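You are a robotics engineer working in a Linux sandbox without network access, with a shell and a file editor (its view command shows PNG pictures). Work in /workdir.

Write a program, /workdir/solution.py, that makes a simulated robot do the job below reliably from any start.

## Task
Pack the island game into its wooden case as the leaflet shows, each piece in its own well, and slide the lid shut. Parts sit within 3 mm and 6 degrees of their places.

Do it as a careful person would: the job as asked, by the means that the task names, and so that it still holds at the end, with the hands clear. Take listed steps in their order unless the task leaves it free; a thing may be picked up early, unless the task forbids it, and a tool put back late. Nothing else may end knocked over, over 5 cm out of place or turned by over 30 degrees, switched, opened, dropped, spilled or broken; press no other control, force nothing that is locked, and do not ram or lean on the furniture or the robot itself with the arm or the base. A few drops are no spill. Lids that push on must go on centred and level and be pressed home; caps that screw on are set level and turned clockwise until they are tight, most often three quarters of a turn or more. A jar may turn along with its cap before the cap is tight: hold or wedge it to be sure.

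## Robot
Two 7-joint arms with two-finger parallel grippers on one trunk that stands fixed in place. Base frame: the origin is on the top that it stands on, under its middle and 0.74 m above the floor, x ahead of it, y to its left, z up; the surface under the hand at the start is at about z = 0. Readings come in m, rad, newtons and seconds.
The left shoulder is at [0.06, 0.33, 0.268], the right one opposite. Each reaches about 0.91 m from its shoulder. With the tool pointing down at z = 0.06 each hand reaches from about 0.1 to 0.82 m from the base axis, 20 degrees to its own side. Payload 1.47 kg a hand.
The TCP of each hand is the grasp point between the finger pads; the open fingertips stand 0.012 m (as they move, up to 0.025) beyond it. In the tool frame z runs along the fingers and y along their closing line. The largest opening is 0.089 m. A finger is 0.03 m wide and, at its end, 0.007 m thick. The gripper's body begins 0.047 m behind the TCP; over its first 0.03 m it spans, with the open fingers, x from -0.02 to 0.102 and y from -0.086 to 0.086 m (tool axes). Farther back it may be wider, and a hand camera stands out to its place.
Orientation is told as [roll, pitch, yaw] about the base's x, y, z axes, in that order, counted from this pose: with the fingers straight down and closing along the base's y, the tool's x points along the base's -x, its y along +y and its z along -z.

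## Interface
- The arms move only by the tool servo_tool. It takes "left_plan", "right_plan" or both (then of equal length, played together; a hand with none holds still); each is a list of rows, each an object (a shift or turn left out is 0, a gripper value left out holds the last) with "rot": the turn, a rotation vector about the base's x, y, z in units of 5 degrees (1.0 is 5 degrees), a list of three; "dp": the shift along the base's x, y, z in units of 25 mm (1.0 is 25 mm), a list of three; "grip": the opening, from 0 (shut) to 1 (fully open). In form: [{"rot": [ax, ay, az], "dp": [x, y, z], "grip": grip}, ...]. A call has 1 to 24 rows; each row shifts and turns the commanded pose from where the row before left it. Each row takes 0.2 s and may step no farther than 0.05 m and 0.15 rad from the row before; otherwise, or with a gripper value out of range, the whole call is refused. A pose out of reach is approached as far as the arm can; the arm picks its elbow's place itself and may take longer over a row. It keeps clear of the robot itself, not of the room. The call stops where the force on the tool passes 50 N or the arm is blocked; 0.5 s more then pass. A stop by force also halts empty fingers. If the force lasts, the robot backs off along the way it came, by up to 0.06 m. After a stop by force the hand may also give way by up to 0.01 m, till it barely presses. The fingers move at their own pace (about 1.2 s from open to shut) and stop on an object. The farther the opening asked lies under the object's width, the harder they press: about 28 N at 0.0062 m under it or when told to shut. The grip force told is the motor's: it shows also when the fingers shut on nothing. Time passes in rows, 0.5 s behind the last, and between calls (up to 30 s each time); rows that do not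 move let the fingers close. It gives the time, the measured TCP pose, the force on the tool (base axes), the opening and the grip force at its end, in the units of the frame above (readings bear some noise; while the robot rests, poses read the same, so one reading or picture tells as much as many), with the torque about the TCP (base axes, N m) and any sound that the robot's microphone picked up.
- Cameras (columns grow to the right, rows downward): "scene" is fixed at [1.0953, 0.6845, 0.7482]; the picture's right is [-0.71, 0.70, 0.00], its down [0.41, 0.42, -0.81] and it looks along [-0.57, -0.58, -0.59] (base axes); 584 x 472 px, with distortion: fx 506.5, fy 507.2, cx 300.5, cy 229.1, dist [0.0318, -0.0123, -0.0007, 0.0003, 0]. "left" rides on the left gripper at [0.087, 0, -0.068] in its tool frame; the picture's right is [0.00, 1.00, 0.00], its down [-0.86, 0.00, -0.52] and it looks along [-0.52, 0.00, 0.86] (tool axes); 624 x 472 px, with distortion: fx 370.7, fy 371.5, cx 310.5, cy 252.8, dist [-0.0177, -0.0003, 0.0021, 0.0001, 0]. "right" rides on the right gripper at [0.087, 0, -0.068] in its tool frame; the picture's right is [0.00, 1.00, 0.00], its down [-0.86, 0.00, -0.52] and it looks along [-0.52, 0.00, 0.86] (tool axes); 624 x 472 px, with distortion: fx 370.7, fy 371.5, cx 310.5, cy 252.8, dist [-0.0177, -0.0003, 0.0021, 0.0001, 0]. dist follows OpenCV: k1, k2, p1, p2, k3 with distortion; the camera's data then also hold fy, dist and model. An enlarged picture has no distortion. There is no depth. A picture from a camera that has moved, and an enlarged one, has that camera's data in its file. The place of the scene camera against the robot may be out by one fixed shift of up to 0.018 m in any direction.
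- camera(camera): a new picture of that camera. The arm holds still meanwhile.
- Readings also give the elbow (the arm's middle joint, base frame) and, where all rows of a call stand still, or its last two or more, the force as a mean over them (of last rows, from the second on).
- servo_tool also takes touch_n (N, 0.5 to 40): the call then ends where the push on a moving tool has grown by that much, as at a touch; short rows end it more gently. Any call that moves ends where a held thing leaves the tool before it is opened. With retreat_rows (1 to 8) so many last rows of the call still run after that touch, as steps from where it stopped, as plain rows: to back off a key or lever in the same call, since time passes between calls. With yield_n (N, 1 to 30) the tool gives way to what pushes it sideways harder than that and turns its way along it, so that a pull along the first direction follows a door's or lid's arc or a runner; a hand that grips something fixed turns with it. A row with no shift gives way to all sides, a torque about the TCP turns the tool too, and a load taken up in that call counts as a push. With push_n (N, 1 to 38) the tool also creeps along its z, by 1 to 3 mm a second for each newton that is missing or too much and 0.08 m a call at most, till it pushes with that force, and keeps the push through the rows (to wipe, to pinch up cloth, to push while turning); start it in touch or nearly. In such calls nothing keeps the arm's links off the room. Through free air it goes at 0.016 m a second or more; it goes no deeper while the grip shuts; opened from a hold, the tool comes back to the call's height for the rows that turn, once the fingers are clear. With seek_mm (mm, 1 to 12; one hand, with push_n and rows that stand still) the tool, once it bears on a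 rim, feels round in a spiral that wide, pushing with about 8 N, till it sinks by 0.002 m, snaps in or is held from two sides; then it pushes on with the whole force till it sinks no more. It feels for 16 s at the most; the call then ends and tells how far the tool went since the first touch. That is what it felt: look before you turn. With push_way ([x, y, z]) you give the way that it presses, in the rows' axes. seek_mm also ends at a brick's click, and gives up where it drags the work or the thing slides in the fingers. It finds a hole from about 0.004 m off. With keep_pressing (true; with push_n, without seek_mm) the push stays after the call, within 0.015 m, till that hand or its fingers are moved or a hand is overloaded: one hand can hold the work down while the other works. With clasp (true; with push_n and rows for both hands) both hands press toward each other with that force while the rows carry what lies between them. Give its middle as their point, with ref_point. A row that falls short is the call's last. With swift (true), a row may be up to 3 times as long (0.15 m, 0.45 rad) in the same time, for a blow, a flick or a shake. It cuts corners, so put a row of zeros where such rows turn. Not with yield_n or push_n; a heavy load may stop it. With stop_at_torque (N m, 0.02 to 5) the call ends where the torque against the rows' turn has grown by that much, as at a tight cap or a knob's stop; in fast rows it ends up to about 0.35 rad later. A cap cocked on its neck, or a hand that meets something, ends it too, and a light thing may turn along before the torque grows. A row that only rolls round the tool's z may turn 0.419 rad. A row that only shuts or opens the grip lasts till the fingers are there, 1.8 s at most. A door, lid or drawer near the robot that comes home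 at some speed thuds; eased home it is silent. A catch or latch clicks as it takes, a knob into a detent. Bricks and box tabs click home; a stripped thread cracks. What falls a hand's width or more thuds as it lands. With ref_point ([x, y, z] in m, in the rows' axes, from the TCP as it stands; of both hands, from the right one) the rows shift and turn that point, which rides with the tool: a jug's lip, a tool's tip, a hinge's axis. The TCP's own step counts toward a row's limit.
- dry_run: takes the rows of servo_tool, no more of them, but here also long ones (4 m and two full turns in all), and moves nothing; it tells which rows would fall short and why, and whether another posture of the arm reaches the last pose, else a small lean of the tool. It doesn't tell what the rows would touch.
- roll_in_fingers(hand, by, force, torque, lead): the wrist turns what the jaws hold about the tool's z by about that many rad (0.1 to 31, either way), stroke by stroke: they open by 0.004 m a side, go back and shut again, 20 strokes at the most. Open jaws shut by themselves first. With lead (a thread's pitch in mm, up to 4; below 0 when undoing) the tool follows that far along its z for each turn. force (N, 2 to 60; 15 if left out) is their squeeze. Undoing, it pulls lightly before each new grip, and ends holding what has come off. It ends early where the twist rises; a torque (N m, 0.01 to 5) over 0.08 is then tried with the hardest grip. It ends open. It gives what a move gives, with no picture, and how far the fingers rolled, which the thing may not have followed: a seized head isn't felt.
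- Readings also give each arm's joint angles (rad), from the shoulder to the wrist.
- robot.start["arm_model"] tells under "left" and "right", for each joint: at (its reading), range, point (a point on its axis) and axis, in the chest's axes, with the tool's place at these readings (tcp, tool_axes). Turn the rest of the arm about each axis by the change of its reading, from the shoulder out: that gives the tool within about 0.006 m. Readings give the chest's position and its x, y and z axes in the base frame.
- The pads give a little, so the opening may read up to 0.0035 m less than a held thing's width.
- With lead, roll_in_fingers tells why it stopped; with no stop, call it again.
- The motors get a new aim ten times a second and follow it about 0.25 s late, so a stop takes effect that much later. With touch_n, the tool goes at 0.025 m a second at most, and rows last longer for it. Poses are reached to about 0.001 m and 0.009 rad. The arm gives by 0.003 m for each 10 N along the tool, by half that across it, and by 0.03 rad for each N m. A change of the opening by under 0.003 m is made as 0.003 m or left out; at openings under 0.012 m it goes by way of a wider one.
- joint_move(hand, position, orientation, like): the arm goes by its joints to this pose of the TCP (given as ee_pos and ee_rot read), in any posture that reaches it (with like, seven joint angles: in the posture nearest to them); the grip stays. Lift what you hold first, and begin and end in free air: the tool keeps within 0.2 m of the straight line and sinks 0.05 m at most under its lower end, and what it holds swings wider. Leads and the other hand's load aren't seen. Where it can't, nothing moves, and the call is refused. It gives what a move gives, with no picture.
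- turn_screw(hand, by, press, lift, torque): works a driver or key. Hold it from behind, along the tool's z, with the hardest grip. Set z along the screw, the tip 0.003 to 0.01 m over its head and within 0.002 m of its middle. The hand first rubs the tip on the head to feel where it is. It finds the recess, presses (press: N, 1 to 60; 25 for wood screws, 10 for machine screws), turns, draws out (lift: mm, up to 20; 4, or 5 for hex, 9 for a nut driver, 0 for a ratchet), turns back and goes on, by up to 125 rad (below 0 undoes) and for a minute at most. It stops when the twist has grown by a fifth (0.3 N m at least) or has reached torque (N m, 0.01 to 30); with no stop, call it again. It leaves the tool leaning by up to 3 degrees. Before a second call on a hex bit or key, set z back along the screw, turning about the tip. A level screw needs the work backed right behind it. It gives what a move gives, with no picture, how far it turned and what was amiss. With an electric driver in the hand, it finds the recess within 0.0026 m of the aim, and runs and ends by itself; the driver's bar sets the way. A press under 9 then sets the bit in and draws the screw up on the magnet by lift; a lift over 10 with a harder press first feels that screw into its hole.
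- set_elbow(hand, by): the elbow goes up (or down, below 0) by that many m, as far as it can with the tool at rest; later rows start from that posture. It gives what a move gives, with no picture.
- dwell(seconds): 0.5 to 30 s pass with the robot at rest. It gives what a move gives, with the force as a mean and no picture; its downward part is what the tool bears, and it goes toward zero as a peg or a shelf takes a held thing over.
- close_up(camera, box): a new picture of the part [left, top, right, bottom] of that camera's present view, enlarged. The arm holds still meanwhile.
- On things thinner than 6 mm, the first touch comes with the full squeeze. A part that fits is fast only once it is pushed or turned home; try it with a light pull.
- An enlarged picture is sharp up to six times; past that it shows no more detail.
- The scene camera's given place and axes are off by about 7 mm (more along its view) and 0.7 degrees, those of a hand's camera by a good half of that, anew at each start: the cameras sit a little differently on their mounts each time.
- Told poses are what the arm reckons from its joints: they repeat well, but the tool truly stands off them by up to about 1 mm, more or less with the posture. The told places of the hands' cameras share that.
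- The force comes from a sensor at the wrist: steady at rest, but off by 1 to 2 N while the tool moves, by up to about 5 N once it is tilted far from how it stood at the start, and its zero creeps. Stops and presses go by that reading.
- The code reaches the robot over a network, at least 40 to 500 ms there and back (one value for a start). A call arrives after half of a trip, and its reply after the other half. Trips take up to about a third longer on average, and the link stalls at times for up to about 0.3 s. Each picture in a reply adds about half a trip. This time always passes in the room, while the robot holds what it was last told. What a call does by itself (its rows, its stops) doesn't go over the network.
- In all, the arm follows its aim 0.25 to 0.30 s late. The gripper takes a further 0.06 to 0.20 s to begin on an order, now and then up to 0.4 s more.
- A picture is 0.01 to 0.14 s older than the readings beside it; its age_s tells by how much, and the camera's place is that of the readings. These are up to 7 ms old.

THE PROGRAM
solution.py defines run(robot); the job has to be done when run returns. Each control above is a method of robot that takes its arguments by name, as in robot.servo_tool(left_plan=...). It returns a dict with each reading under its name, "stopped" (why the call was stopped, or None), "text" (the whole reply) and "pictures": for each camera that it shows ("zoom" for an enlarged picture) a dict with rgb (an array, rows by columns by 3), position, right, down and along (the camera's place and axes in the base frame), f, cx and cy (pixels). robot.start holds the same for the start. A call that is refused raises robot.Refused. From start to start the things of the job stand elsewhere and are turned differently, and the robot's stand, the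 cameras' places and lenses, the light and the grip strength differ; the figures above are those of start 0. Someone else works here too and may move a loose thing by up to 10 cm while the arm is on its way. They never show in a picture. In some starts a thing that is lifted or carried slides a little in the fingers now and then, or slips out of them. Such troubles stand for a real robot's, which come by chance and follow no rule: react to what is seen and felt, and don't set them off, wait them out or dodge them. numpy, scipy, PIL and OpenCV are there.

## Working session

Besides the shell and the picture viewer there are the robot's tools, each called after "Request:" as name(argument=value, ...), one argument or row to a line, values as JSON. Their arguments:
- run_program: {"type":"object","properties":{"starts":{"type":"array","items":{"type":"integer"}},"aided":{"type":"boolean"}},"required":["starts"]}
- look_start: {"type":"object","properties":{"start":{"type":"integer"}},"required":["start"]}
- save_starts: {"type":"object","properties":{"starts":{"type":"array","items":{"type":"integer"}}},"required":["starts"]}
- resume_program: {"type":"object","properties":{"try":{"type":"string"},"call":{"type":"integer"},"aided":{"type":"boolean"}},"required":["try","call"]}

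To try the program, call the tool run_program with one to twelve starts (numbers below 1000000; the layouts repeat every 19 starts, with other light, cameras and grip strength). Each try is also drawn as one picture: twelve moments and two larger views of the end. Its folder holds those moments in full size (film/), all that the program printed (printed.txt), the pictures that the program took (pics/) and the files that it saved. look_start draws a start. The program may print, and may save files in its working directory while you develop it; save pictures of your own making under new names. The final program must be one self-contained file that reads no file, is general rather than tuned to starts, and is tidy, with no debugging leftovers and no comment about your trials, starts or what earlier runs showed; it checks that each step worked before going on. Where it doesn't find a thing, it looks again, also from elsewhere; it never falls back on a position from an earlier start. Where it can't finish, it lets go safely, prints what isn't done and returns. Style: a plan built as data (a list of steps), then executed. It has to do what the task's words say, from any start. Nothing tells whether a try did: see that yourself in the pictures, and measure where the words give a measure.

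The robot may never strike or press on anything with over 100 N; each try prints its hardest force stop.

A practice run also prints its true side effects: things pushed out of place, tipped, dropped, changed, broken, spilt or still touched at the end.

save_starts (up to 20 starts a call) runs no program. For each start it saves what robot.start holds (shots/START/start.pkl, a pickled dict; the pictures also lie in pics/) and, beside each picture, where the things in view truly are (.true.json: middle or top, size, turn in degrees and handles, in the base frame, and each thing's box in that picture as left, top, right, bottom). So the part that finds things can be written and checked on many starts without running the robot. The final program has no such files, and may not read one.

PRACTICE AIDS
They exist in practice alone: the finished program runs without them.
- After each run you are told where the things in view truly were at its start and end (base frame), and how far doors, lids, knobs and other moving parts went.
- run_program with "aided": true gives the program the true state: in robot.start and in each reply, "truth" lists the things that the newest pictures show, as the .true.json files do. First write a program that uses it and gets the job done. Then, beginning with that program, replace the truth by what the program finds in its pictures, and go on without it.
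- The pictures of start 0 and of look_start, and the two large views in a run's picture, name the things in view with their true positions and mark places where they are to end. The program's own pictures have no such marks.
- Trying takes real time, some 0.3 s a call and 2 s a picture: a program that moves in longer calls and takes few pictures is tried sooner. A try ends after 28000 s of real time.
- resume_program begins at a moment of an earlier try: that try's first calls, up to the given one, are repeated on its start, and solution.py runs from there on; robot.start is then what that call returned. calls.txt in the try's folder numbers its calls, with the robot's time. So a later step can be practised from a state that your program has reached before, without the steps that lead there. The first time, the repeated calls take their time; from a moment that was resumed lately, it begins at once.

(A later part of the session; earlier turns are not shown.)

```bash
cd /workdir && cat dev/p1_shapes.py
```

```text
"""Pack the island game into its case and slide the lid shut.

Things are found by fitting shape models to the pictures of the hand cameras.
PLAN, at the end of the file, lists the steps of the job.  Lengths are in
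millimetres and poses are 4x4 matrices in the base frame.
"""
import functools
import itertools
from collections import namedtuple

import cv2
import numpy as np
from scipy.ndimage import gaussian_filter1d, grey_dilation
from scipy.optimize import least_squares
from scipy.spatial.distance import cdist
from scipy.spatial.transform import Rotation

# ------------------------------------------------------------------ geometry

UP = np.array([0.0, 0.0, 1.0])


def rigid(rotation=None, position=(0, 0, 0)):
    pose = np.eye(4)
    if rotation is not None:
        pose[:3, :3] = rotation
    pose[:3, 3] = position
    return pose


def shift(x=0.0, y=0.0, z=0.0):
    return rigid(None, (x, y, z))


def turn(axis, degrees):
    return rigid(Rotation.from_euler(axis, degrees, degrees=True).as_matrix())


def inverse(pose):
    return rigid(pose[:3, :3].T, -pose[:3, :3].T @ pose[:3, 3])


def apply(pose, points):
    return np.asarray(points, float) @ pose[:3, :3].T + pose[:3, 3]


def nudge(pose, twist):
    """The pose shifted by twist[:3] and turned about its origin by twist[3:]."""
    return rigid(Rotation.from_rotvec(twist[3:]).as_matrix() @ pose[:3, :3], pose[:3, 3] + twist[:3])


def twist_to(pose, goal):
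    """The twist that nudges pose to goal."""
    spin = Rotation.from_matrix(goal[:3, :3] @ pose[:3, :3].T).as_rotvec()
    return np.r_[goal[:3, 3] - pose[:3, 3], spin]


def apart(pose, other):
    """Distance, and angle in degrees, between two poses."""
    twist = twist_to(pose, other)
    return np.linalg.norm(twist[:3]), np.degrees(np.linalg.norm(twist[3:]))


def near(pose, other, distance, degrees):
    gap, angle = apart(pose, other)
    return gap <= distance and angle <= degrees


def heading(pose):
    return np.degrees(np.arctan2(pose[1, 0], pose[0, 0]))


def lean(pose):
    return np.degrees(np.arccos(np.clip(pose[2, 2], -1, 1)))


def footprint(pose):
    return shift(*pose[:2, 3]) @ turn("z", heading(pose))


def wrap(degrees, period=360):
    return (degrees + period / 2) % period - period / 2


def unit(vectors):
    return vectors / np.maximum(np.linalg.norm(vectors, axis=-1, keepdims=True), 1e-9)


def grid(*axes):
    return np.array(list(itertools.product(*axes)), float)


class Block:
    """A box from low to high in the frame of pose: something that hides or is in the way."""

    def __init__(self, low, high, pose=None):
        self.low, self.high = np.array(low, float), np.array(high, float)
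        self.pose = np.eye(4) if pose is None else pose

    def at(self, pose):
        return Block(self.low, self.high, pose @ self.pose)

    def corners(self):
        return apply(self.pose, grid(*zip(self.low, self.high)))

    def frame(self, spacing=12.0):
        """Points along the edges of the box."""
        ticks = [np.linspace(a, b, int((b - a) / spacing) + 2) for a, b in zip(self.low, self.high)]
        points = grid(*ticks)
        return apply(self.pose, points[((points == self.low) | (points == self.high)).sum(1) >= 2])

    def distance(self, points):
        """Signed distance of points from the box."""
        local = apply(inverse(self.pose), points)
        out = np.maximum(self.low - local, local - self.high)
        return np.linalg.norm(np.maximum(out, 0), axis=-1) + np.minimum(out.max(-1), 0)

    def hides(self, points, eye):
        back = inverse(self.pose)
        local = apply(back, points)
        ray = apply(back, eye) - local + 1e-9
        a, b = (self.low - local) / ray, (self.high - local) / ray
        return np.minimum(np.maximum(a, b).min(-1), 1) > np.maximum(np.minimum(a, b).max(-1), 0)


# -------------------------------------------------------------------- shapes

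# Each paint runs from its palest to its deepest look in (log R/G, log G/B),
# followed by the range of its brightness.
PAINTS = {
    "red": ((0.50, 0.08), (1.50, 0.25), 30, 300),
    "blue": ((-0.15, -0.25), (-0.60, -0.70), 25, 300),
    "green": ((-0.26, 0.30), (-0.75, 0.75), 25, 300),
    "yellow": ((0.02, 0.60), (0.36, 1.50), 50, 300),
    "teal": ((-0.32, 0.00), (-1.20, 0.06), 25, 300),
    "orange": ((0.46, 0.58), (0.80, 1.15), 70, 300),
    "gold": ((0.17, 0.66), (0.50, 1.45), 40, 300),
    "pink": ((0.20, 0.00), (0.60, 0.08), 70, 300),
    "white": ((0.00, 0.00), (0.10, 0.18), 80, 300),
    "chalk": ((0.02, 0.04), (0.28, 0.30), 70, 300),
    "cream": ((0.01, 0.03), (0.20, 0.36), 70, 300),
    "grey": ((-0.03, -0.03), (0.07, 0.08), 0, 135),
    "dark": ((-0.02, -0.02), (0.20, 0.24), 0, 150),
    "walnut": ((0.30, 0.22), (0.62, 0.66), 20, 230),
    "pine": ((0.08, 0.26), (0.26, 0.50), 80, 300),
    "sky": ((-0.25, -0.10), (-0.62, -0.20), 50, 300),
    "beam": ((-0.08, 0.03), (-0.18, 0.12), 90, 300),
    "grass": ((-0.16, 0.38), (-0.30, 0.65), 60, 300),
    "print": ((0.00, 0.00), (0.35, 0.45), 0, 170),
}


def oblong(length, width, x=0.0, y=0.0):
    return np.array([[-1, -1], [1, -1], [1, 1], [-1, 1]]) * [length / 2, width / 2] + [x, y]


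def oval(rx, ry=None, x=0.0, y=0.0, sides=24):
    angle = np.arange(sides) * 2 * np.pi / sides
    return np.c_[x + rx * np.cos(angle), y + (ry or rx) * np.sin(angle)]


def level(outline, z):
    return np.c_[outline, np.full(len(outline), z)]


def inside(outline, points):
    """Which points lie within the polygon."""
    a, b = outline[:, None], np.roll(outline, -1, 0)[:, None]
    x, y = points[:, 0], points[:, 1]
    crossing = a[..., 0] + (y - a[..., 1]) * (b[..., 0] - a[..., 0]) / (b[..., 1] - a[..., 1] + 1e-12)
    return (((a[..., 1] > y) != (b[..., 1] > y)) & (x < crossing)).sum(0) % 2 == 1


def area_vector(corners):
    return np.cross(corners, np.roll(corners, -1, 0)).sum(0) / 2


class Shape:
    """The look of a thing, as spots on its faces and marks along their borders.

    A mark has its face to the left of its direction.  It shows as an outline
    where the face beyond it is turned away, else only if the border is sharp.
    """

    SPOT = np.dtype([("at", float, 3), ("normal", float, 3), ("area", float), ("paint", "U8")])
    MARK = np.dtype([("at", float, 3), ("along", float, 3), ("normal", float, 3), ("beyond", float, 3),
                     ("sharp", bool), ("round", float), ("paint", "U8")])

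    def __init__(self, size, key, pitch):
        self.size, self.key, self.pitch = np.array(size, float), key, pitch
        self.spots, self.marks = np.zeros(0, self.SPOT), np.zeros(0, self.MARK)
        self.screens = []
        self.solids = [Block(-self.size / 2, self.size / 2)]
        self.floors = []
        self.round = False
        self.print = None               # the paint that tells its doubles apart
        self.twins = [np.eye(4)]        # turns that change nothing
        self.doubles = [np.eye(4)]      # turns that change only the print
        self.attitudes = [np.eye(4)]    # the ways it can lie, upright first
        self.pinches = []

    def border(self, a, b, normal, beyond, paint, sharp=False, rounding=0.0):
        count = max(1, int(np.linalg.norm(b - a) / self.pitch * 1.6))
        marks = [(a + (b - a) * (i + 0.75) / (count + 0.5), unit(b - a), normal, beyond, sharp, rounding, paint)
                 for i in range(count)]
        self.marks = np.r_[self.marks, np.array(marks, self.MARK)]

    def cover(self, corners, paint, weight=1.0):
        """Spread spots over a flat face, in place of any that were there."""
        area = area_vector(corners)
        normal, first = unit(area), unit(corners[1] - corners[0])
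        frame = rigid(np.c_[first, np.cross(normal, first), normal], corners.mean(0))
        outline = apply(inverse(frame), corners)[:, :2]
        old = apply(inverse(frame), self.spots["at"])
        self.spots = self.spots[~(inside(outline, old) & (abs(old[:, 2]) < 0.01))]
        counts = np.maximum(1, np.round(np.ptp(outline, axis=0) / self.pitch)).astype(int)
        points = outline.min(0) + np.ptp(outline, axis=0) * grid(*[(np.arange(n) + 0.5) / n for n in counts])
        points = apply(frame, level(points[inside(outline, points)], 0))
        if paint:
            spots = [(p, normal, weight * np.linalg.norm(area) / len(points), paint) for p in points]
            self.spots = np.r_[self.spots, np.array(spots, self.SPOT)]

    def loft(self, rings, paints, frame=np.eye(4), rounding=0.0):
        """Add a solid through (outline, z) rings, with a paint for each band between them."""
        rings = [apply(frame, level(outline, z)) for outline, z in rings]
        faces = [(rings[0][::-1], paints[0]), (rings[-1], paints[-1])]
        for low, high, paint in zip(rings, rings[1:], paints):
            faces += [(np.array([low[i - 1], low[i], high[i], high[i - 1]]), paint) for i in range(len(low))]
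        sides = {}
        for corners, paint in faces:
            self.cover(corners, paint)
            for a, b in zip(corners, np.roll(corners, -1, 0)):
                sides[tuple(a), tuple(b)] = unit(area_vector(corners)), paint
        for (a, b), (normal, paint) in sides.items():
            beyond, other = sides[b, a]
            sharp = other != paint or normal @ beyond < 0.75
            self.border(np.array(a), np.array(b), normal, beyond, paint, sharp, rounding)
        return self

    def decal(self, outline, paint, frame, weight=1.0, edged=True):
        """Add a print; its outline runs anticlockwise in the xy plane of frame."""
        corners = apply(frame, level(np.array(outline, float), 0))
        self.cover(corners, paint, weight)
        if edged:
            for a, b in zip(corners, np.roll(corners, -1, 0)):
                self.border(a, b, frame[:3, 2], -frame[:3, 2], paint)

    def pinch(self, frame, width, x, z):
        """Note that fingers closing along the y of frame find this width over these ranges of its x and z."""
        self.pinches.append((frame, width, grid(np.linspace(*x, 15), [0], np.linspace(*z, 15))))

    def bottom(self, pose):
        return apply(pose, self.marks["at"])[:, 2].min()

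    def hides(self, points, eye):
        hidden = np.zeros(len(points), bool)
        for screen in self.screens:
            hidden |= screen.hides(points, eye)
        return hidden


# The case's frame lies under its middle, with x towards the end that takes the lid.
CASE_SIZE = (240, 170, 64)
INSERT_TOP, LEDGE = 20.0, 53.0
Well = namedtuple("Well", "x y floor outline paint")
WELLS = {
    "red box": Well(-78, 46, 6, oblong(33.2, 43.2), "red"),
    "blue box": Well(-26, 46, 6, oblong(33.2, 43.2), "blue"),
    "green box": Well(26, 46, 6, oblong(33.2, 43.2), "green"),
    "yellow box": Well(78, 46, 6, oblong(33.2, 43.2), "yellow"),
    "teal deck": Well(-66, -6, 5, oblong(69.2, 19.2), "teal"),
    "orange deck": Well(-66, -46, 5, oblong(69.2, 19.2), "orange"),
    "sand timer": Well(24, -5, 10, oblong(76.2, 28.9), "white"),
    "lighthouse": Well(89, -3, 8, oval(10.5), "white"),
    "coin pot": Well(86, -47, 8, oval(15.6), "white"),
    "first die": Well(0, -49, 12, oblong(21.2, 21.2), "white"),
    "second die": Well(40, -49, 12, oblong(21.2, 21.2), "white"),
}


def seat_in_case(name):
    well = WELLS[name]
    return shift(well.x, well.y, well.floor + 0.8 + SHAPES[name].size[2] / 2)


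class CaseShape(Shape):
    """The case, with the named pieces in their wells."""

    def __init__(self, packed=()):
        super().__init__(CASE_SIZE, "grey", 9.0)
        self.solids = [Block((-120, -85, 0), (120, -77, 64)), Block((-120, 77, 0), (120, 85, 64)),
                       Block((-120, -85, 0), (-112, 85, 64)), Block((112, -85, 0), (120, 85, LEDGE))]
        self.floors = [Block((-112, -77, 0), (112, 77, INSERT_TOP))]
        self.screens = [Block(wall.low + 0.6, wall.high - 0.6) for wall in self.solids]
        pieces = [SHAPES[name].solids[0].at(seat_in_case(name)) for name in packed]
        self.solids += pieces
        self.screens += pieces
        self.decal(oblong(224, 154), "grey", shift(z=INSERT_TOP))
        for outline in (oblong(240, 8, 0, 81), oblong(240, 8, 0, -81), oblong(8, 154, -116, 0)):
            self.cover(level(outline, 64), "walnut")
        half = [(-112, 77), (110, 77), (110, 81), (120, 81), (120, 85), (-120, 85)]
        rim = level(half + [(x, -y) for x, y in half[::-1]], 64)
        ledge, foot = level(oblong(8, 154, 116), LEDGE), level(oblong(240, 170), 0)
        for a, b in [*zip(rim, np.roll(rim, -1, 0)), ledge[[1, 2]], ledge[[3, 0]]]:
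            self.border(a, b, UP, np.cross(unit(b - a), UP), "walnut", True, 0.6)
        for a, b in zip(foot, np.roll(foot, -1, 0)):
            self.border(a, b, np.cross(unit(b - a), UP), -UP, "walnut", True, 0.6)
        for well in WELLS.values():
            mouth = level(well.outline + [well.x, well.y], INSERT_TOP)
            drop = UP * (well.floor + 0.2 - INSERT_TOP)
            self.cover(mouth, None)
            self.cover(mouth + drop, well.paint, 3.0)
            for a, b in zip(mouth, np.roll(mouth, -1, 0)):
                inward = np.cross(UP, unit(b - a))
                self.border(a, b, UP, inward, well.paint)
                self.border(a + drop, b + drop, UP, -inward, well.paint)

    def hides(self, points, eye):
        rise = (INSERT_TOP - points[:, 2:]) / (eye[2] - points[:, 2:])
        crossing = points + (eye - points) * rise
        sunk = points[:, 2] < INSERT_TOP - 1
        for well in WELLS.values():
            sunk[sunk] = ~inside(well.outline + [well.x, well.y], crossing[sunk])
        return sunk | super().hides(points, eye)


def cuboid(size, paint, pitch, rounding):
    outline = oblong(*size[:2])
    shape = Shape(size, paint, pitch)
    shape.doubles += [turn(axis, 180) for axis in "zxy"]
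    shape.attitudes += [turn("x", 90), turn("y", 90), turn("x", 180), turn("x", -90), turn("y", -90)]
    for frame in (np.eye(4), turn("z", 90), turn("x", 90)):
        x, y, z = abs(apply(frame, size)).round() / 2
        shape.pinch(frame, 2 * y, (rounding - x, x - rounding), (rounding - z, z - rounding))
    return shape.loft([(outline, -size[2] / 2), (outline, size[2] / 2)], [paint], rounding=rounding)


def box_shape(paint):
    shape = cuboid((32, 42, 36), paint, 4.0, 2.0)
    shape.print = "white"
    half = [(2.5, -14.5), (10.4, -14.5), (5.9, -1.4), (11.7, 3.4), (2.9, 6.4), (4.3, 9.1), (4.0, 12.1), (2.3, 14.1)]
    shape.decal([(0, -9.2)] + half + [(0, 14.7)] + [(-x, y) for x, y in half[::-1]], "white", shift(z=18), 2.0)
    return shape


def deck_shape(paint):
    shape = cuboid((68, 18, 44), paint, 4.5, 1.7)
    shape.print = "cream"
    shape.twins.append(turn("z", 180))
    for side in (0, 180):
        face = turn("z", side) @ turn("x", 90) @ shift(z=9)
        shape.decal(oblong(68, 12, 0, -16), "cream", face, edged=False)
    shape.marks["paint"][(shape.marks["at"][:, 2] < -10) & (abs(shape.marks["normal"][:, 1]) > 0.9)] = "cream"
    return shape


def die_shape():
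    shape = cuboid((20, 20, 20), "white", 3.0, 1.6)
    shape.key, shape.print = "pip", "dark"
    shape.doubles = [turn("z", yaw) @ attitude for attitude in shape.attitudes for yaw in range(0, 360, 90)]
    two, four = [(-1, 1), (1, -1)], [(-1, 1), (1, -1), (-1, -1), (1, 1)]
    faces = [(turn("y", -90), [(0, 0)]), (turn("x", 180), two), (turn("x", 90), two + [(0, 0)]),
             (turn("x", -90), four), (np.eye(4), four + [(0, 0)]), (turn("y", 90), four + [(0, -1), (0, 1)])]
    for frame, pips in faces:
        for x, y in pips:
            shape.decal(oval(1.9, None, 5 * x, 5 * y, 6), "dark", frame @ shift(z=10), 5.0)
    return shape


def timer_shape():
    shape = Shape((75, 27.7, 24), "pink", 3.5)
    shape.twins = [turn("z", yaw) @ turn("x", roll) for yaw in (0, 180) for roll in range(0, 360, 60)]
    shape.attitudes.append(turn("y", 90))
    shape.pinch(turn("z", 90), 75, (-10, 10), (-10, 10))
    shape.pinch(turn("x", 90), 24, (30, 37), (-6, 6))
    shape.pinch(np.eye(4), 22, (-14, 14), (0, 0))
    for side in (0, 180):
        frame = turn("z", side) @ turn("y", 90) @ turn("z", 90)
        cap = oval(13.86, sides=6)
        shape.loft([(cap, 29.4), (cap, 37.5)], ["walnut"], frame, 1.6)
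        bulb = [(oval(r, sides=16), z) for r, z in ((1.5, 0.1), (8, 12.3), (8.5, 22), (8, 29.3))]
        shape.loft(bulb, ["pink"] * 3, frame)
        shape.screens += [Block((-6.5, -11.5, 31), (6.5, 11.5, 37), frame @ turn("z", a)) for a in (0, 60, 120)]
        shape.screens.append(Block((-5, -5, 13), (5, 5, 30), frame))
    shape.marks = shape.marks[abs(shape.marks["at"][:, 0]) > 1]
    return shape


def turned_shape(width, height, profile, paints, pitch):
    """A round thing through (radius, height) rings."""
    shape = Shape((width, width, height), paints[-1], pitch)
    shape.round, shape.twins = True, [turn("z", yaw) for yaw in range(0, 360, 15)]
    shape.attitudes.append(turn("x", 90))
    return shape.loft([(oval(radius), z - height / 2) for radius, z in profile], paints)


def lighthouse_shape():
    profile = [(9.7, 0), (9.6, 13.8), (8.6, 22.9), (7.8, 32.5), (8.9, 32.8), (0.6, 41.25)]
    shape = turned_shape(20, 41, profile, ["chalk", "red", "chalk", "red", "red"], 3.5)
    shape.pinch(np.eye(4), 19.5, (0, 0), (-19, 12))
    shape.marks = shape.marks[~np.isin(shape.marks["at"][:, 2] + 20.5, (32.5, 41.25))]
    shape.screens = [Block((-6, -6, 12.2), (6, 6, 12.4), turn("z", yaw)) for yaw in (0, 30, 60)]
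    return shape


def pot_shape():
    shape = turned_shape(30, 33, [(14.6, 0), (15, 31.4), (14.1, 32.5)], ["gold", "gold"], 4.0)
    shape.pinch(np.eye(4), 30, (0, 0), (-15, 15))
    shape.pinch(turn("x", 90), 33, (-10, 10), (-10, 10))
    shape.print = "dark"
    shape.doubles.append(turn("x", 180))
    seam = [((x, y, 7.3), (x / 15, y / 15, 0), 3.0, "dark") for x, y in oval(15)]
    shape.spots = np.r_[shape.spots, np.array(seam, Shape.SPOT)]
    return shape


# The lid's frame lies under its middle, with x towards the handle.
LID_THICKNESS, LID_NOSE = 4.0, shift(-115.5)
LID_HANDLE = Block((101.5, -60, LID_THICKNESS), (115.5, 60, 21))


def lid_shape():
    shape = Shape((231, 161, 21), "sky", 9.0)
    shape.solids = [Block((-115.5, -80.5, 0), (115.5, 80.5, LID_THICKNESS)), LID_HANDLE]
    shape.screens = [Block(LID_HANDLE.low + 1, LID_HANDLE.high - 1)]
    top = shift(z=LID_THICKNESS)
    shape.decal(oblong(230.2, 159.4), "pine", top, 0.3)
    shape.decal(oblong(189, 99.2, -7.0, 15.9), "sky", top)
    shape.decal([(-86.8, 58.2), (-86.8, 23.8), (28, 41.7)], "beam", top)
    shape.decal(oval(40.2, 18, 32.7, -6.6), "cream", top)
    shape.decal(oval(32.3, 14, 32.7, -0.1), "grass", top, 2.0)
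    marks = shape.marks
    shape.marks = marks[~((marks["paint"] == "cream") & (marks["at"][:, 1] > 3))]
    bar = oblong(*(LID_HANDLE.high - LID_HANDLE.low)[:2], (LID_HANDLE.low[0] + LID_HANDLE.high[0]) / 2)
    return shape.loft([(bar, LID_THICKNESS), (bar, LID_HANDLE.high[2])], ["walnut"], rounding=1.5)


def leaflet_shape():
    """Its frame lies under the middle of the card, which faces -y."""
    shape = Shape((416, 150, 266), "white", 22.0)
    card = shift(y=-73, z=9) @ turn("x", 60)
    shape.solids = [Block((-210, -8, -4), (210, 297, 0), card)]
    shape.decal(oblong(416, 297, 0, 148.5), "white", card)
    drawing = np.array([(-45, -21), (30.5, -37), (45, 4), (45, 19.5), (-31, 36.5), (-45, -10.5)])
    for middle in ((-148.5, 187), (-49, 187), (150, 187), (-148.5, 56.5), (50.5, 69)):
        shape.decal(drawing + middle, "print", card)
    shape.decal(oblong(90, 63.5, 150, 63), "print", card)
    for middle in ((57, 188), (-49, 55)):
        shape.decal(oblong(76, 54, *middle), "print", card, edged=False)
    return shape


def tray_shape(bars=()):
    shape = Shape((290, 290, 17), "pine", 12.0)
    shape.solids = [Block((139, -145, 0), (145, 145, 17), turn("z", a)) for a in (0, 90, 180, 270)]
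    shape.solids += [Block((-106, y - 6, 0), (25, y + 6, 17)) for y in bars]
    shape.floors = [Block((-145, -145, 0), (145, 145, 5))]
    return shape


SHAPES = {
    **{paint + " box": box_shape(paint) for paint in ("red", "blue", "green", "yellow")},
    **{paint + " deck": deck_shape(paint) for paint in ("teal", "orange")},
    **dict.fromkeys(("first die", "second die"), die_shape()),
    "left tray": tray_shape(bars=(-75, 75)), "right tray": tray_shape(),
    "sand timer": timer_shape(), "lighthouse": lighthouse_shape(), "coin pot": pot_shape(),
    "case": CaseShape(), "lid": lid_shape(), "leaflet": leaflet_shape(),
}


def finger_reach(gap):
    """How far the fingertips stand beyond the TCP; the fingers swing on 55 mm links."""
    return np.sqrt(55.0 ** 2 - (gap / 2 - 9.0) ** 2) - 30.0


def finger_blocks(gap):
    """The fingers and their links in the tool's frame."""
    tip, half = finger_reach(gap), gap / 2
    return [Block((-width, half + inner, tip - top), (width, half + outer, tip - bottom), turn("z", side))
            for side in (0, 180)
            for width, inner, outer, bottom, top in ((16.8, 0.5, 7.5, -0.8, 41), (9, 5, 14, 7, 41),
                                                     (16, 3, 18, 39, 58), (16, 3, 48, 50, 90))]


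@functools.lru_cache(maxsize=64)
def hand_points(gap):
    """Points on the fingers, the gripper's body, its camera and the wrist, in the tool's frame."""
    tip, half = finger_reach(gap), gap / 2
    side = np.r_[grid(np.linspace(-16, 16, 7), (half, half + 7), tip - np.arange(0, 41, 5)),
                 grid((-9, 0, 9), [half + 13.3], tip - np.arange(7.5, 41, 4)),
                 grid((-15, 0, 15), [half + 16.5], tip - np.array([43, 47, 51])),
                 grid((-15, 15), [half / 2 + 40], [tip / 2 - 49])]
    body = np.r_[grid((-41, 41), np.linspace(-60, 60, 9), (-75, -89, -103, -117, -133, -150)),
                 grid((-23, 23), np.linspace(-1, 1, 13) * (half / 2 + 64), (-47, -61)),
                 grid((70, 88, 106), (-22, -7, 7, 22), (-47, -66, -85)), level(oval(55, sides=12), -190)]
    return np.r_[side, side * [1, -1, 1], body]
```

```bash
cd /workdir && cat dev/p2_vision.py
```

```text
# -------------------------------------------------------------------- vision

Fit = namedtuple("Fit", "pose edges paint seen matches")
WORKSPACE = Block((100, -750, -10), (720, 750, 300))


def merit(fit):
    return (2 * fit.edges + fit.paint) / 3 * min(1.0, 0.6 + fit.seen)


def is_sure(fit):
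    return merit(fit) > 0.5 and fit.edges > 0.48


def freedom(x=0.0, y=0.0, z=0.0, roll=0.0, pitch=0.0, yaw=0.0, frame=np.eye(4)):
    """The twists by which a guessed pose may be off, given along the axes of frame (mm, degrees)."""
    spread = np.r_[x, y, z, np.radians([roll, pitch, yaw])]
    return (np.kron(np.eye(2), frame[:3, :3]) * spread)[:, spread > 0]


def tones(rgb):
    """Two colour ratios that shading leaves nearly alone, and the brightness."""
    log = np.log(np.maximum(rgb, 0) + 6)
    return log[..., 0] - log[..., 1], log[..., 1] - log[..., 2], rgb.max(-1)


def likeness(paint, a, b, value):
    """How much, from 0 to 1, these tones look like the paint."""
    (a0, b0), (a1, b1), darkest, brightest = PAINTS[paint]
    share = np.clip(((a - a0) * (a1 - a0) + (b - b0) * (b1 - b0)) / ((a1 - a0) ** 2 + (b1 - b0) ** 2), 0, 1)
    ideal_a, ideal_b = a0 + share * (a1 - a0), b0 + share * (b1 - b0)
    off = np.hypot(a - ideal_a, b - ideal_b) / (0.055 + 0.1 * np.hypot(ideal_a, ideal_b))
    return np.clip(1.7 - off, 0, 1) * np.clip(np.minimum(value - darkest, brightest - value) / 30 + 0.5, 0, 1)


class View:
    """One picture, free of distortion, with its camera and whatever blocks the sight."""

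    def __init__(self, picture, mount=np.eye(4), blocks=(), gains=1.0):
        self.focal = np.array([picture["f"], picture.get("fy", picture["f"])])
        self.centre = np.array([picture["cx"], picture["cy"]]) - 0.5
        self.size = np.array(picture["rgb"].shape[1::-1])
        unclipped = 1 - (picture["rgb"] / 255) ** 6
        rgb = (picture["rgb"] * (1 + (gains - 1) * unclipped)).astype(np.float32)
        if picture.get("dist") is not None:
            lens = np.array([[self.focal[0], 0, self.centre[0]], [0, self.focal[1], self.centre[1]], [0, 0, 1]])
            maps = cv2.initUndistortRectifyMap(lens, np.array(picture["dist"], float), None, lens,
                                               tuple(map(int, self.size)), cv2.CV_32FC1)
            rgb = cv2.remap(rgb, *maps, cv2.INTER_CUBIC, borderMode=cv2.BORDER_REPLICATE)
        self.rgb = cv2.GaussianBlur(rgb, (0, 0), 0.7)
        axes = Rotation.from_matrix(np.c_[picture["right"], picture["down"], picture["along"]]).as_matrix()
        self.told = rigid(axes, 1000 * np.array(picture["position"]))
        self.pose = self.told @ mount
        self.blocks = list(blocks)
        self.maps = {}

    @property
    def eye(self):
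        return self.pose[:3, 3]

    def project(self, points, pose=None):
        local = apply(inverse(self.pose if pose is None else pose), points)
        return self.centre + self.focal * local[..., :2] / np.maximum(local[..., 2:], 1.0)

    def cast(self, pixels, z):
        """Where the rays through these pixels come down to height z."""
        rays = level((pixels - self.centre) / self.focal, 1.0) @ self.pose[:3, :3].T
        return self.eye + rays * ((z - self.eye[2]) / np.minimum(rays[:, 2], -1e-3))[:, None]

    def sees(self, points, blocks=(), margin=4):
        pixels = self.project(points)
        seen = ((pixels >= margin) & (pixels < self.size - margin - 1)).all(-1)
        for block in [*self.blocks, *blocks]:
            seen[seen] = ~block.hides(points[seen], self.eye)
        return seen

    def sample(self, pixels):
        pixels = pixels.astype(np.float32)
        return cv2.remap(self.rgb, pixels[..., 0], pixels[..., 1], cv2.INTER_LINEAR, borderMode=cv2.BORDER_REPLICATE)

    def balance(self, case):
        """The gains that would take the colour cast out of this view, going by the grey insert of the case."""
        spots, _ = facing_spots(self, SHAPES["case"], case)
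        points = apply(case, spots["at"][spots["paint"] == "grey"])
        a, b, _ = tones(np.median(self.sample(self.project(points[self.sees(points)])[None])[0], axis=0))
        return np.exp([0.015 - a, 0.0, b - 0.035])

    def map(self, paint):
        """The likeness of each pixel to the paint; dark goes by what is around it, and a pip is dark on white."""
        if paint in ("dark", "pip") and paint not in self.maps:
            width = int(8 * self.focal[0] / min(self.eye[2], 250)) | 1
            closed = cv2.morphologyEx(self.rgb, cv2.MORPH_CLOSE, np.ones((width, width), np.uint8))
            self.maps["dark"] = np.clip(6.3 - 7 * self.rgb.max(-1) / np.maximum(closed.max(-1), 1), 0, 1)
            self.maps["pip"] = self.maps["dark"] * likeness("white", *tones(closed))
        elif paint not in self.maps:
            self.maps[paint] = likeness(paint, *tones(self.rgb))
        return self.maps[paint]

    def lookup(self, paints, pixels):
        """The likeness of the pixels (..., n, 2) to their n paints."""
        columns, rows = np.moveaxis(np.clip(np.rint(pixels), 0, self.size - 1).astype(int), -1, 0)
        found = np.zeros(rows.shape)
        for paint in np.unique(paints):
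            chosen = paints == paint
            found[..., chosen] = self.map(paint)[rows[..., chosen], columns[..., chosen]]
        return found


def facing_spots(view, shape, pose):
    """The spots that the shape turns to the camera, and the areas that they show it.

    Orange that faces the light from above does not count, since it then looks like wood.
    """
    eye = apply(inverse(pose), view.eye)
    slant = (unit(eye - shape.spots["at"]) * shape.spots["normal"]).sum(1)
    glaring = (shape.spots["paint"] == "orange") & (shape.spots["normal"] @ pose[2, :3] > 0.8)
    chosen = (slant > 0.1) & ~shape.hides(shape.spots["at"], eye)
    return shape.spots[chosen], (shape.spots["area"] * slant * ~glaring)[chosen]


class Contour:
    """The marks of a posed shape that a view shows, and the picture across each of them."""

    def __init__(self, view, shape, pose, blocks):
        eye = apply(inverse(pose), view.eye)
        marks = shape.marks
        sight = unit(eye - marks["at"])
        own, beyond = (sight * marks["normal"]).sum(1), (sight * marks["beyond"]).sum(1)
        shown = (own > 0) & ((beyond <= 0) | (marks["sharp"] & (own >= beyond)))
        marks, sight, outline = marks[shown], sight[shown], beyond[shown] <= 0
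        ridge = marks["normal"] + marks["beyond"]
        graze = unit(np.cross(marks["along"], sight))
        bulge = np.where(outline[:, None], graze, unit(ridge))
        core = ridge / np.maximum(1 + (marks["normal"] * marks["beyond"]).sum(1), 0.1)[:, None]
        local = marks["at"] + marks["round"][:, None] * (bulge - core)
        open_to_view = ~shape.hides(local, eye)
        chosen = open_to_view & view.sees(apply(pose, local), blocks)
        self.view, self.possible = view, open_to_view.sum()
        self.local, self.paints, self.outline = local[chosen], marks["paint"][chosen], outline[chosen]
        self.weight = np.where(self.outline, 1.0, 0.4)
        points = apply(pose, self.local)
        self.pixels = view.project(points)
        along = unit(view.project(apply(pose, self.local + 0.1 * marks["along"][chosen])) - self.pixels)
        self.along, self.outward = along, np.c_[-along[:, 1], along[:, 0]]
        slope = np.stack([((view.project(points + 0.1 * axis) - self.pixels) * self.outward).sum(1) / 0.1
                          for axis in np.eye(3)], 1)
        self.jacobian = np.c_[slope, np.cross(points - pose[:3, 3], slope)]

    def edges(self, reach, step):
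        """Offsets across the marks, how much each is like the expected edge, and the contrast there."""
        offsets = np.arange(-reach - 4, reach + 4 + step / 2, step)
        across = self.pixels[:, None] + offsets[:, None] * self.outward[:, None]
        rgb = sum(self.view.sample(across + k * self.along[:, None]) for k in (-1.5, 0, 1.5)) / 3
        slope = gaussian_filter1d(rgb, 0.7 / step, axis=1, order=1, mode="nearest") / step
        shade = unit(rgb + 6)
        hue_slope = slope - shade * (slope * shade).sum(-1, keepdims=True)
        contrast = np.sqrt((slope ** 2).sum(-1) + 6 * (hue_slope ** 2).sum(-1))
        strength = contrast / (np.linalg.norm(rgb, axis=-1) + 60)
        like = np.zeros(contrast.shape)
        for paint in np.unique(self.paints):
            like[self.paints == paint] = likeness(paint, *tones(rgb[self.paints == paint]))
        side = int(round(2 / step))
        within, without = np.roll(like, side, 1), np.roll(like, -side, 1) * self.outline[:, None]
        worth = strength ** 2 / (strength ** 2 + 0.02 ** 2) * (0.5 + 0.5 * within) * (1 - 0.4 * without)
        peak = (contrast >= np.roll(contrast, 1, 1)) & (contrast > np.roll(contrast, -1, 1))
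        return offsets, worth * (peak & (abs(offsets) <= reach)), contrast

    def nearest_edges(self, reach):
        """For each mark the offset of its best edge, to a fraction of a pixel, and that edge's worth."""
        offsets, worth, contrast = self.edges(reach, 0.5)
        best = np.clip((worth * np.exp(-0.5 * (offsets / reach) ** 2)).argmax(1), 1, len(offsets) - 2)
        rows = np.arange(len(best))
        before, here, after = (contrast[rows, best + k] for k in (-1, 0, 1))
        part = 0.25 * (after - before) / np.maximum(2 * here - before - after, 1e-6)
        return offsets[best] + np.clip(part, -0.5, 0.5), worth[rows, best]


def contours_of(views, shape, pose, blocks):
    contours = [Contour(view, shape, pose, blocks) for view in views]
    return [contour for contour in contours if len(contour.pixels) >= 8]


def sweep(contours, basis, spent, spread):
    """The change of pose, in units of basis, that lays the most marks onto edges."""
    random = np.random.default_rng(0)
    jacobian = np.vstack([contour.jacobian for contour in contours]) @ basis
    weight = np.concatenate([contour.weight for contour in contours])
    scale = np.linalg.norm(jacobian, axis=1).mean()
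    reach = int(np.clip(2.5 * spread * scale, 4, 70))
    worth = np.vstack([contour.edges(reach, 1.0)[1] for contour in contours])
    best, scatter = np.zeros(len(spent)), np.eye(len(spent)) * spread
    for _ in range(7):
        width = max(1.5, 0.7 * np.linalg.norm(jacobian @ scatter, axis=1).mean())
        tent = -abs(np.arange(-int(width) - 1, int(width) + 2))[None] / (width + 1)
        field = grey_dilation(worth, structure=tent, mode="constant")
        trials = np.r_[[best], best + random.normal(size=(400, len(best))) @ scatter.T]
        columns = np.clip(np.rint(trials @ jacobian.T).astype(int) + reach + 4, 0, worth.shape[1] - 1)
        score = field[np.arange(len(weight)), columns] @ weight / weight.sum()
        elite = trials[np.argsort(0.004 * ((trials + spent) ** 2).sum(1) - score)[:30]]
        best = elite[0]
        scatter = np.linalg.cholesky((elite - best).T @ (elite - best) / 30 + 1e-6 * np.eye(len(best)))
    return best


def refine(views, shape, pose, basis, blocks=(), spreads=(1.0, 0.3)):
    """Fit a shape to the views, starting at pose and moving it within the freedom given by basis."""
    spent = np.zeros(basis.shape[1])
    for spread, reach in [(spread, None) for spread in spreads] + [(None, 3), (None, 2), (None, 2)]:
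        contours = contours_of(views, shape, pose, blocks)
        if not contours:
            return Fit(pose, 0.0, 0.0, 0.0, [])
        if spread:
            change = sweep(contours, basis, spent, spread)
        else:
            found = [contour.nearest_edges(reach) for contour in contours]
            offset, worth = map(np.concatenate, zip(*found))
            jacobian = np.vstack([contour.jacobian for contour in contours]) @ basis
            weight = np.concatenate([contour.weight for contour in contours])
            change = np.zeros(len(spent))
            for _ in range(5):
                trust = weight * worth / (1 + ((offset - jacobian @ change) / (0.25 * reach)) ** 2)
                change = np.linalg.solve(jacobian.T * trust @ jacobian + np.eye(len(spent)),
                                         jacobian.T @ (trust * offset) - spent)
        pose, spent = nudge(pose, basis @ change), spent + change
    leeway = np.concatenate([0.35 * np.linalg.norm(contour.jacobian[:, :3], axis=1) for contour in contours]).clip(0.8)
    met = np.minimum(2 * worth, 1) * np.clip(2 - abs(offset - jacobian @ change) / leeway, 0, 1)
    matches = [(contour.view, contour.local, contour.pixels + o[:, None] * contour.outward, contour.outward,
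                m * contour.weight) for contour, (o, m) in zip(contours, found)]
    seen = max(len(contour.pixels) / contour.possible for contour in contours)
    return Fit(pose, met @ weight / weight.sum(), paint_match(views, shape, pose, blocks), seen, matches)


def paint_match(views, shape, pose, blocks=()):
    """The share of the shape's visible surface that has the right colour in the views."""
    right, total = 0.0, 1e-9
    for view in views:
        spots, areas = facing_spots(view, shape, pose)
        points = apply(pose, spots["at"])
        areas = areas * view.sees(points, blocks)
        right += areas @ view.lookup(spots["paint"], view.project(points))
        total += areas.sum()
    return right / total


def by_print(views, shape, pose, blocks, doubles):
    """The pose, turned by the one of the doubles that puts the shape's print where the views show it."""
    def score(candidate):
        total = 0.0
        for view in views:
            spots, areas = facing_spots(view, shape, candidate)
            points = apply(candidate, spots["at"])
            rgb = view.sample(view.project(points)[None])[0]
            ink = -rgb.max(-1) if shape.print == "dark" else rgb.min(-1)
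            seen, printed = view.sees(points, blocks), spots["paint"] == shape.print
            ground = (spots["normal"] @ spots["normal"].T > 0.95) & seen & ~printed
            contrast = 3 * (ink * ground.sum(1) - ground @ ink) / (ground @ rgb.max(-1)).clip(1)
            total += (areas * (seen & printed & ground.any(1))) @ (contrast.clip(0, 1) - 0.3)
        return total

    return max((pose @ double for double in doubles), key=score)


def key_density(view, shape, span):
    """How much more of the shape's key colour there is within span of each pixel than farther around."""
    key = view.map(shape.key)
    return cv2.blur(key, (int(span) | 1,) * 2) - cv2.blur(key, (int(4 * span) | 1,) * 2)


def key_pixels(view, shape, distance):
    """Pixels at which the middle of the shape might be, going by its key colour."""
    span = np.median(shape.size) * view.focal[0] / distance
    density, step = key_density(view, shape, span), max(1, int(span / (16 if shape.key == "pip" else 11)))
    rows, columns = np.nonzero(density[::step, ::step] > {"pip": 0.03, "pink": 0.08}.get(shape.key, 0.17))
    return np.c_[columns, rows] * float(step)


def surround(shape, rotation, sight):
    """Points just outside the outline that the turned shape shows along the line of sight."""
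    across = unit(np.cross(sight, [0.3, 1, 0]))
    ways = oval(1, sides=12) @ [across, unit(np.cross(sight, across))]
    points = shape.marks["at"] @ rotation.T
    return points[(points @ ways.T).argmax(0)] + 4 * ways


def colour_score(view, shape, rotation, places, blocks=()):
    """How well the colours in the view agree with the turned shape at each of these neighbouring places."""
    middle = rigid(rotation, places.mean(0))
    spots, areas = facing_spots(view, shape, middle)
    if blocks:
        areas = areas * view.sees(apply(middle, spots["at"]), blocks)
    pixels = view.project(places[:, None] + spots["at"] @ rotation.T)
    framed = ((pixels >= 0) & (pixels < view.size)).all(-1)
    halo = view.project(places[:, None] + surround(shape, rotation, middle[:3, 3] - view.eye))
    spill = view.lookup(np.full(halo.shape[1], shape.key), halo).mean(1, keepdims=True)
    gain = (view.lookup(spots["paint"], pixels) - 0.3 - 0.7 * spill) * framed
    return gain @ areas / np.sqrt(areas.sum() + 1)


def propose(view, shape, places, attitude, yaws, count):
    """The few poses, at these places and turns, whose colours agree best with the view."""
    scored = []
    cells = np.floor(places[:, :2] / (2 * shape.size.max()))
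    for cell in np.unique(cells, axis=0):
        group = places[(cells == cell).all(1)]
        for yaw in yaws:
            rotation = (turn("z", yaw) @ attitude)[:3, :3]
            score = colour_score(view, shape, rotation, group)
            scored += [(score[i], rigid(rotation, group[i])) for i in best_apart(score, group, shape.size.min())]
    chosen = []
    for score, pose in sorted(scored, key=lambda entry: -entry[0]):
        if score > 0 and not any(near(pose, other, np.median(shape.size) / 2, 40) for _, other in chosen):
            chosen.append((score, pose))
            if len(chosen) == count:
                break
    return chosen


def best_apart(score, places, distance):
    """The index of the best score, and of the best one well away from it."""
    first = score.argmax()
    far = np.linalg.norm(places - places[first], axis=1) > distance
    return {first, np.where(far, score, -np.inf).argmax() if far.any() else first}


def detect(view, shape, attitudes, height, region, blocks, slack):
    """Fits of the shape anywhere in the region, best first; height(pose) tells how high a pose would rest."""
    pixels = key_pixels(view, shape, 1.1 * view.eye[2])
    pixels = pixels[view.sees(view.cast(pixels, 8), blocks, 0)]
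    proposals = []
    for attitude in attitudes:
        places = view.cast(pixels, height(attitude))
        places = places[region.distance(places) < 0]
        proposals += propose(view, shape, places, attitude, range(0, 360, 10), 6)
    fits = []
    for _, pose in sorted(proposals, key=lambda entry: -entry[0])[:4 + 2 * len(attitudes)]:
        pose[:3, 3] = view.cast(view.project(pose[None, :3, 3]), height(pose))[0]
        reach = np.sqrt(shape.size.max()) / 2
        fits.append(refine([view], shape, pose, freedom(reach, reach, slack, yaw=20 / reach), blocks))
    return sorted(fits, key=merit, reverse=True)


def tumble(views, shape, middle, blocks):
    """The best fit of a piece that lies near middle, turned in any way."""
    places = middle * [1, 1, 0] + grid(range(-36, 37, 3), range(-36, 37, 3), range(8, 84, 3))
    support = 0.0
    for view in views:
        density = key_density(view, shape, np.median(shape.size) * view.focal[0] / np.linalg.norm(view.eye - middle))
        columns, rows = np.clip(view.project(places), 0, view.size - 1).astype(int).T
        support += np.sqrt(density[rows, columns].clip(0))
    places = places[np.argsort(-support)[:150]]
    starts = [start for rotation in Rotation.random(400, random_state=0).as_matrix()
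              for score in [sum(colour_score(view, shape, rotation, places, blocks) for view in views)]
              for start in [(score.max(), rigid(rotation, places[score.argmax()]))]]
    starts.sort(key=lambda start: -start[0])
    basis = freedom(3, 3, 3, 12, 12, 12)
    return max((refine(views, shape, pose, basis, blocks, (1.0, 0.6, 0.3)) for _, pose in starts[:24]), key=merit)


def find_tray(view, middle, blocks):
    """The pose of a square tray near middle, by the straight edges of its rim, and how clear they are."""
    cell, half = 2.0, 150
    ticks = np.arange(-half, half + 1) * cell
    plane = np.stack([*np.meshgrid(ticks, ticks, indexing="ij"), np.full((len(ticks),) * 2, 15.0)], -1)
    points = plane + [middle[0], middle[1], 0]
    grey = np.log(view.sample(view.project(points)).sum(-1) + 30)
    valid = cv2.erode(view.sees(points, blocks).astype(np.float32), np.ones((5, 5), np.uint8))
    rim, best = int(round(142 / cell)), (-1.0, None)
    for yaw in np.arange(-45, 45, 1.0):
        warp = cv2.getRotationMatrix2D((half, half), -yaw, 1.0)
        turned, mask = (cv2.warpAffine(image, warp, image.shape) for image in (grey, valid))
        mask = cv2.erode(mask, np.ones((5, 5), np.uint8))
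        score = 0
        for axis in (0, 1):
            run = (2 * rim - 10, 1) if axis == 0 else (1, 2 * rim - 10)
            ridge = np.clip(-gaussian_filter1d(turned, 1.2, axis=axis, order=2) / 0.02, -1, 1) * mask
            line = np.sqrt(np.maximum(cv2.blur(ridge, run), 0) + 0.05)
            score = score + np.roll(line, rim, axis) + np.roll(line, -rim, axis)
        score = score[rim:-rim, rim:-rim] / 4
        i, j = np.unravel_index(score.argmax(), score.shape)
        if score[i, j] > best[0]:
            best = score[i, j], shift(*middle[:2]) @ turn("z", yaw) @ shift(ticks[i + rim], ticks[j + rim])
    return best[1], best[0]


def solve_mount(matches, pose):
    """How a hand camera truly sits, from edges of the case (standing on the table) in several views.

    Returns the correction to the camera's told pose, the case's pose and the worst view's misfit in pixels.
    """
    def unpack(x):
        return nudge(np.eye(4), x[:6] * [4, 4, 8, 0.007, 0.007, 0.007]), shift(x[6], x[7]) @ turn("z", x[8])

    def misfits(x):
        mount, case = unpack(x)
        return [((view.project(apply(case, local), view.told @ mount) - pixels) * outward).sum(1)[worth > 0.4]
                for view, local, pixels, outward, worth in matches]

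    x = np.r_[np.zeros(6), pose[:2, 3], heading(pose)]
    for scale in (5.0, 0.4):
        x = least_squares(lambda x: np.concatenate([*misfits(x), x[:6]]), x, loss="soft_l1", f_scale=scale).x
    return *unpack(x), max(np.median(abs(misfit)) for misfit in misfits(x))
```

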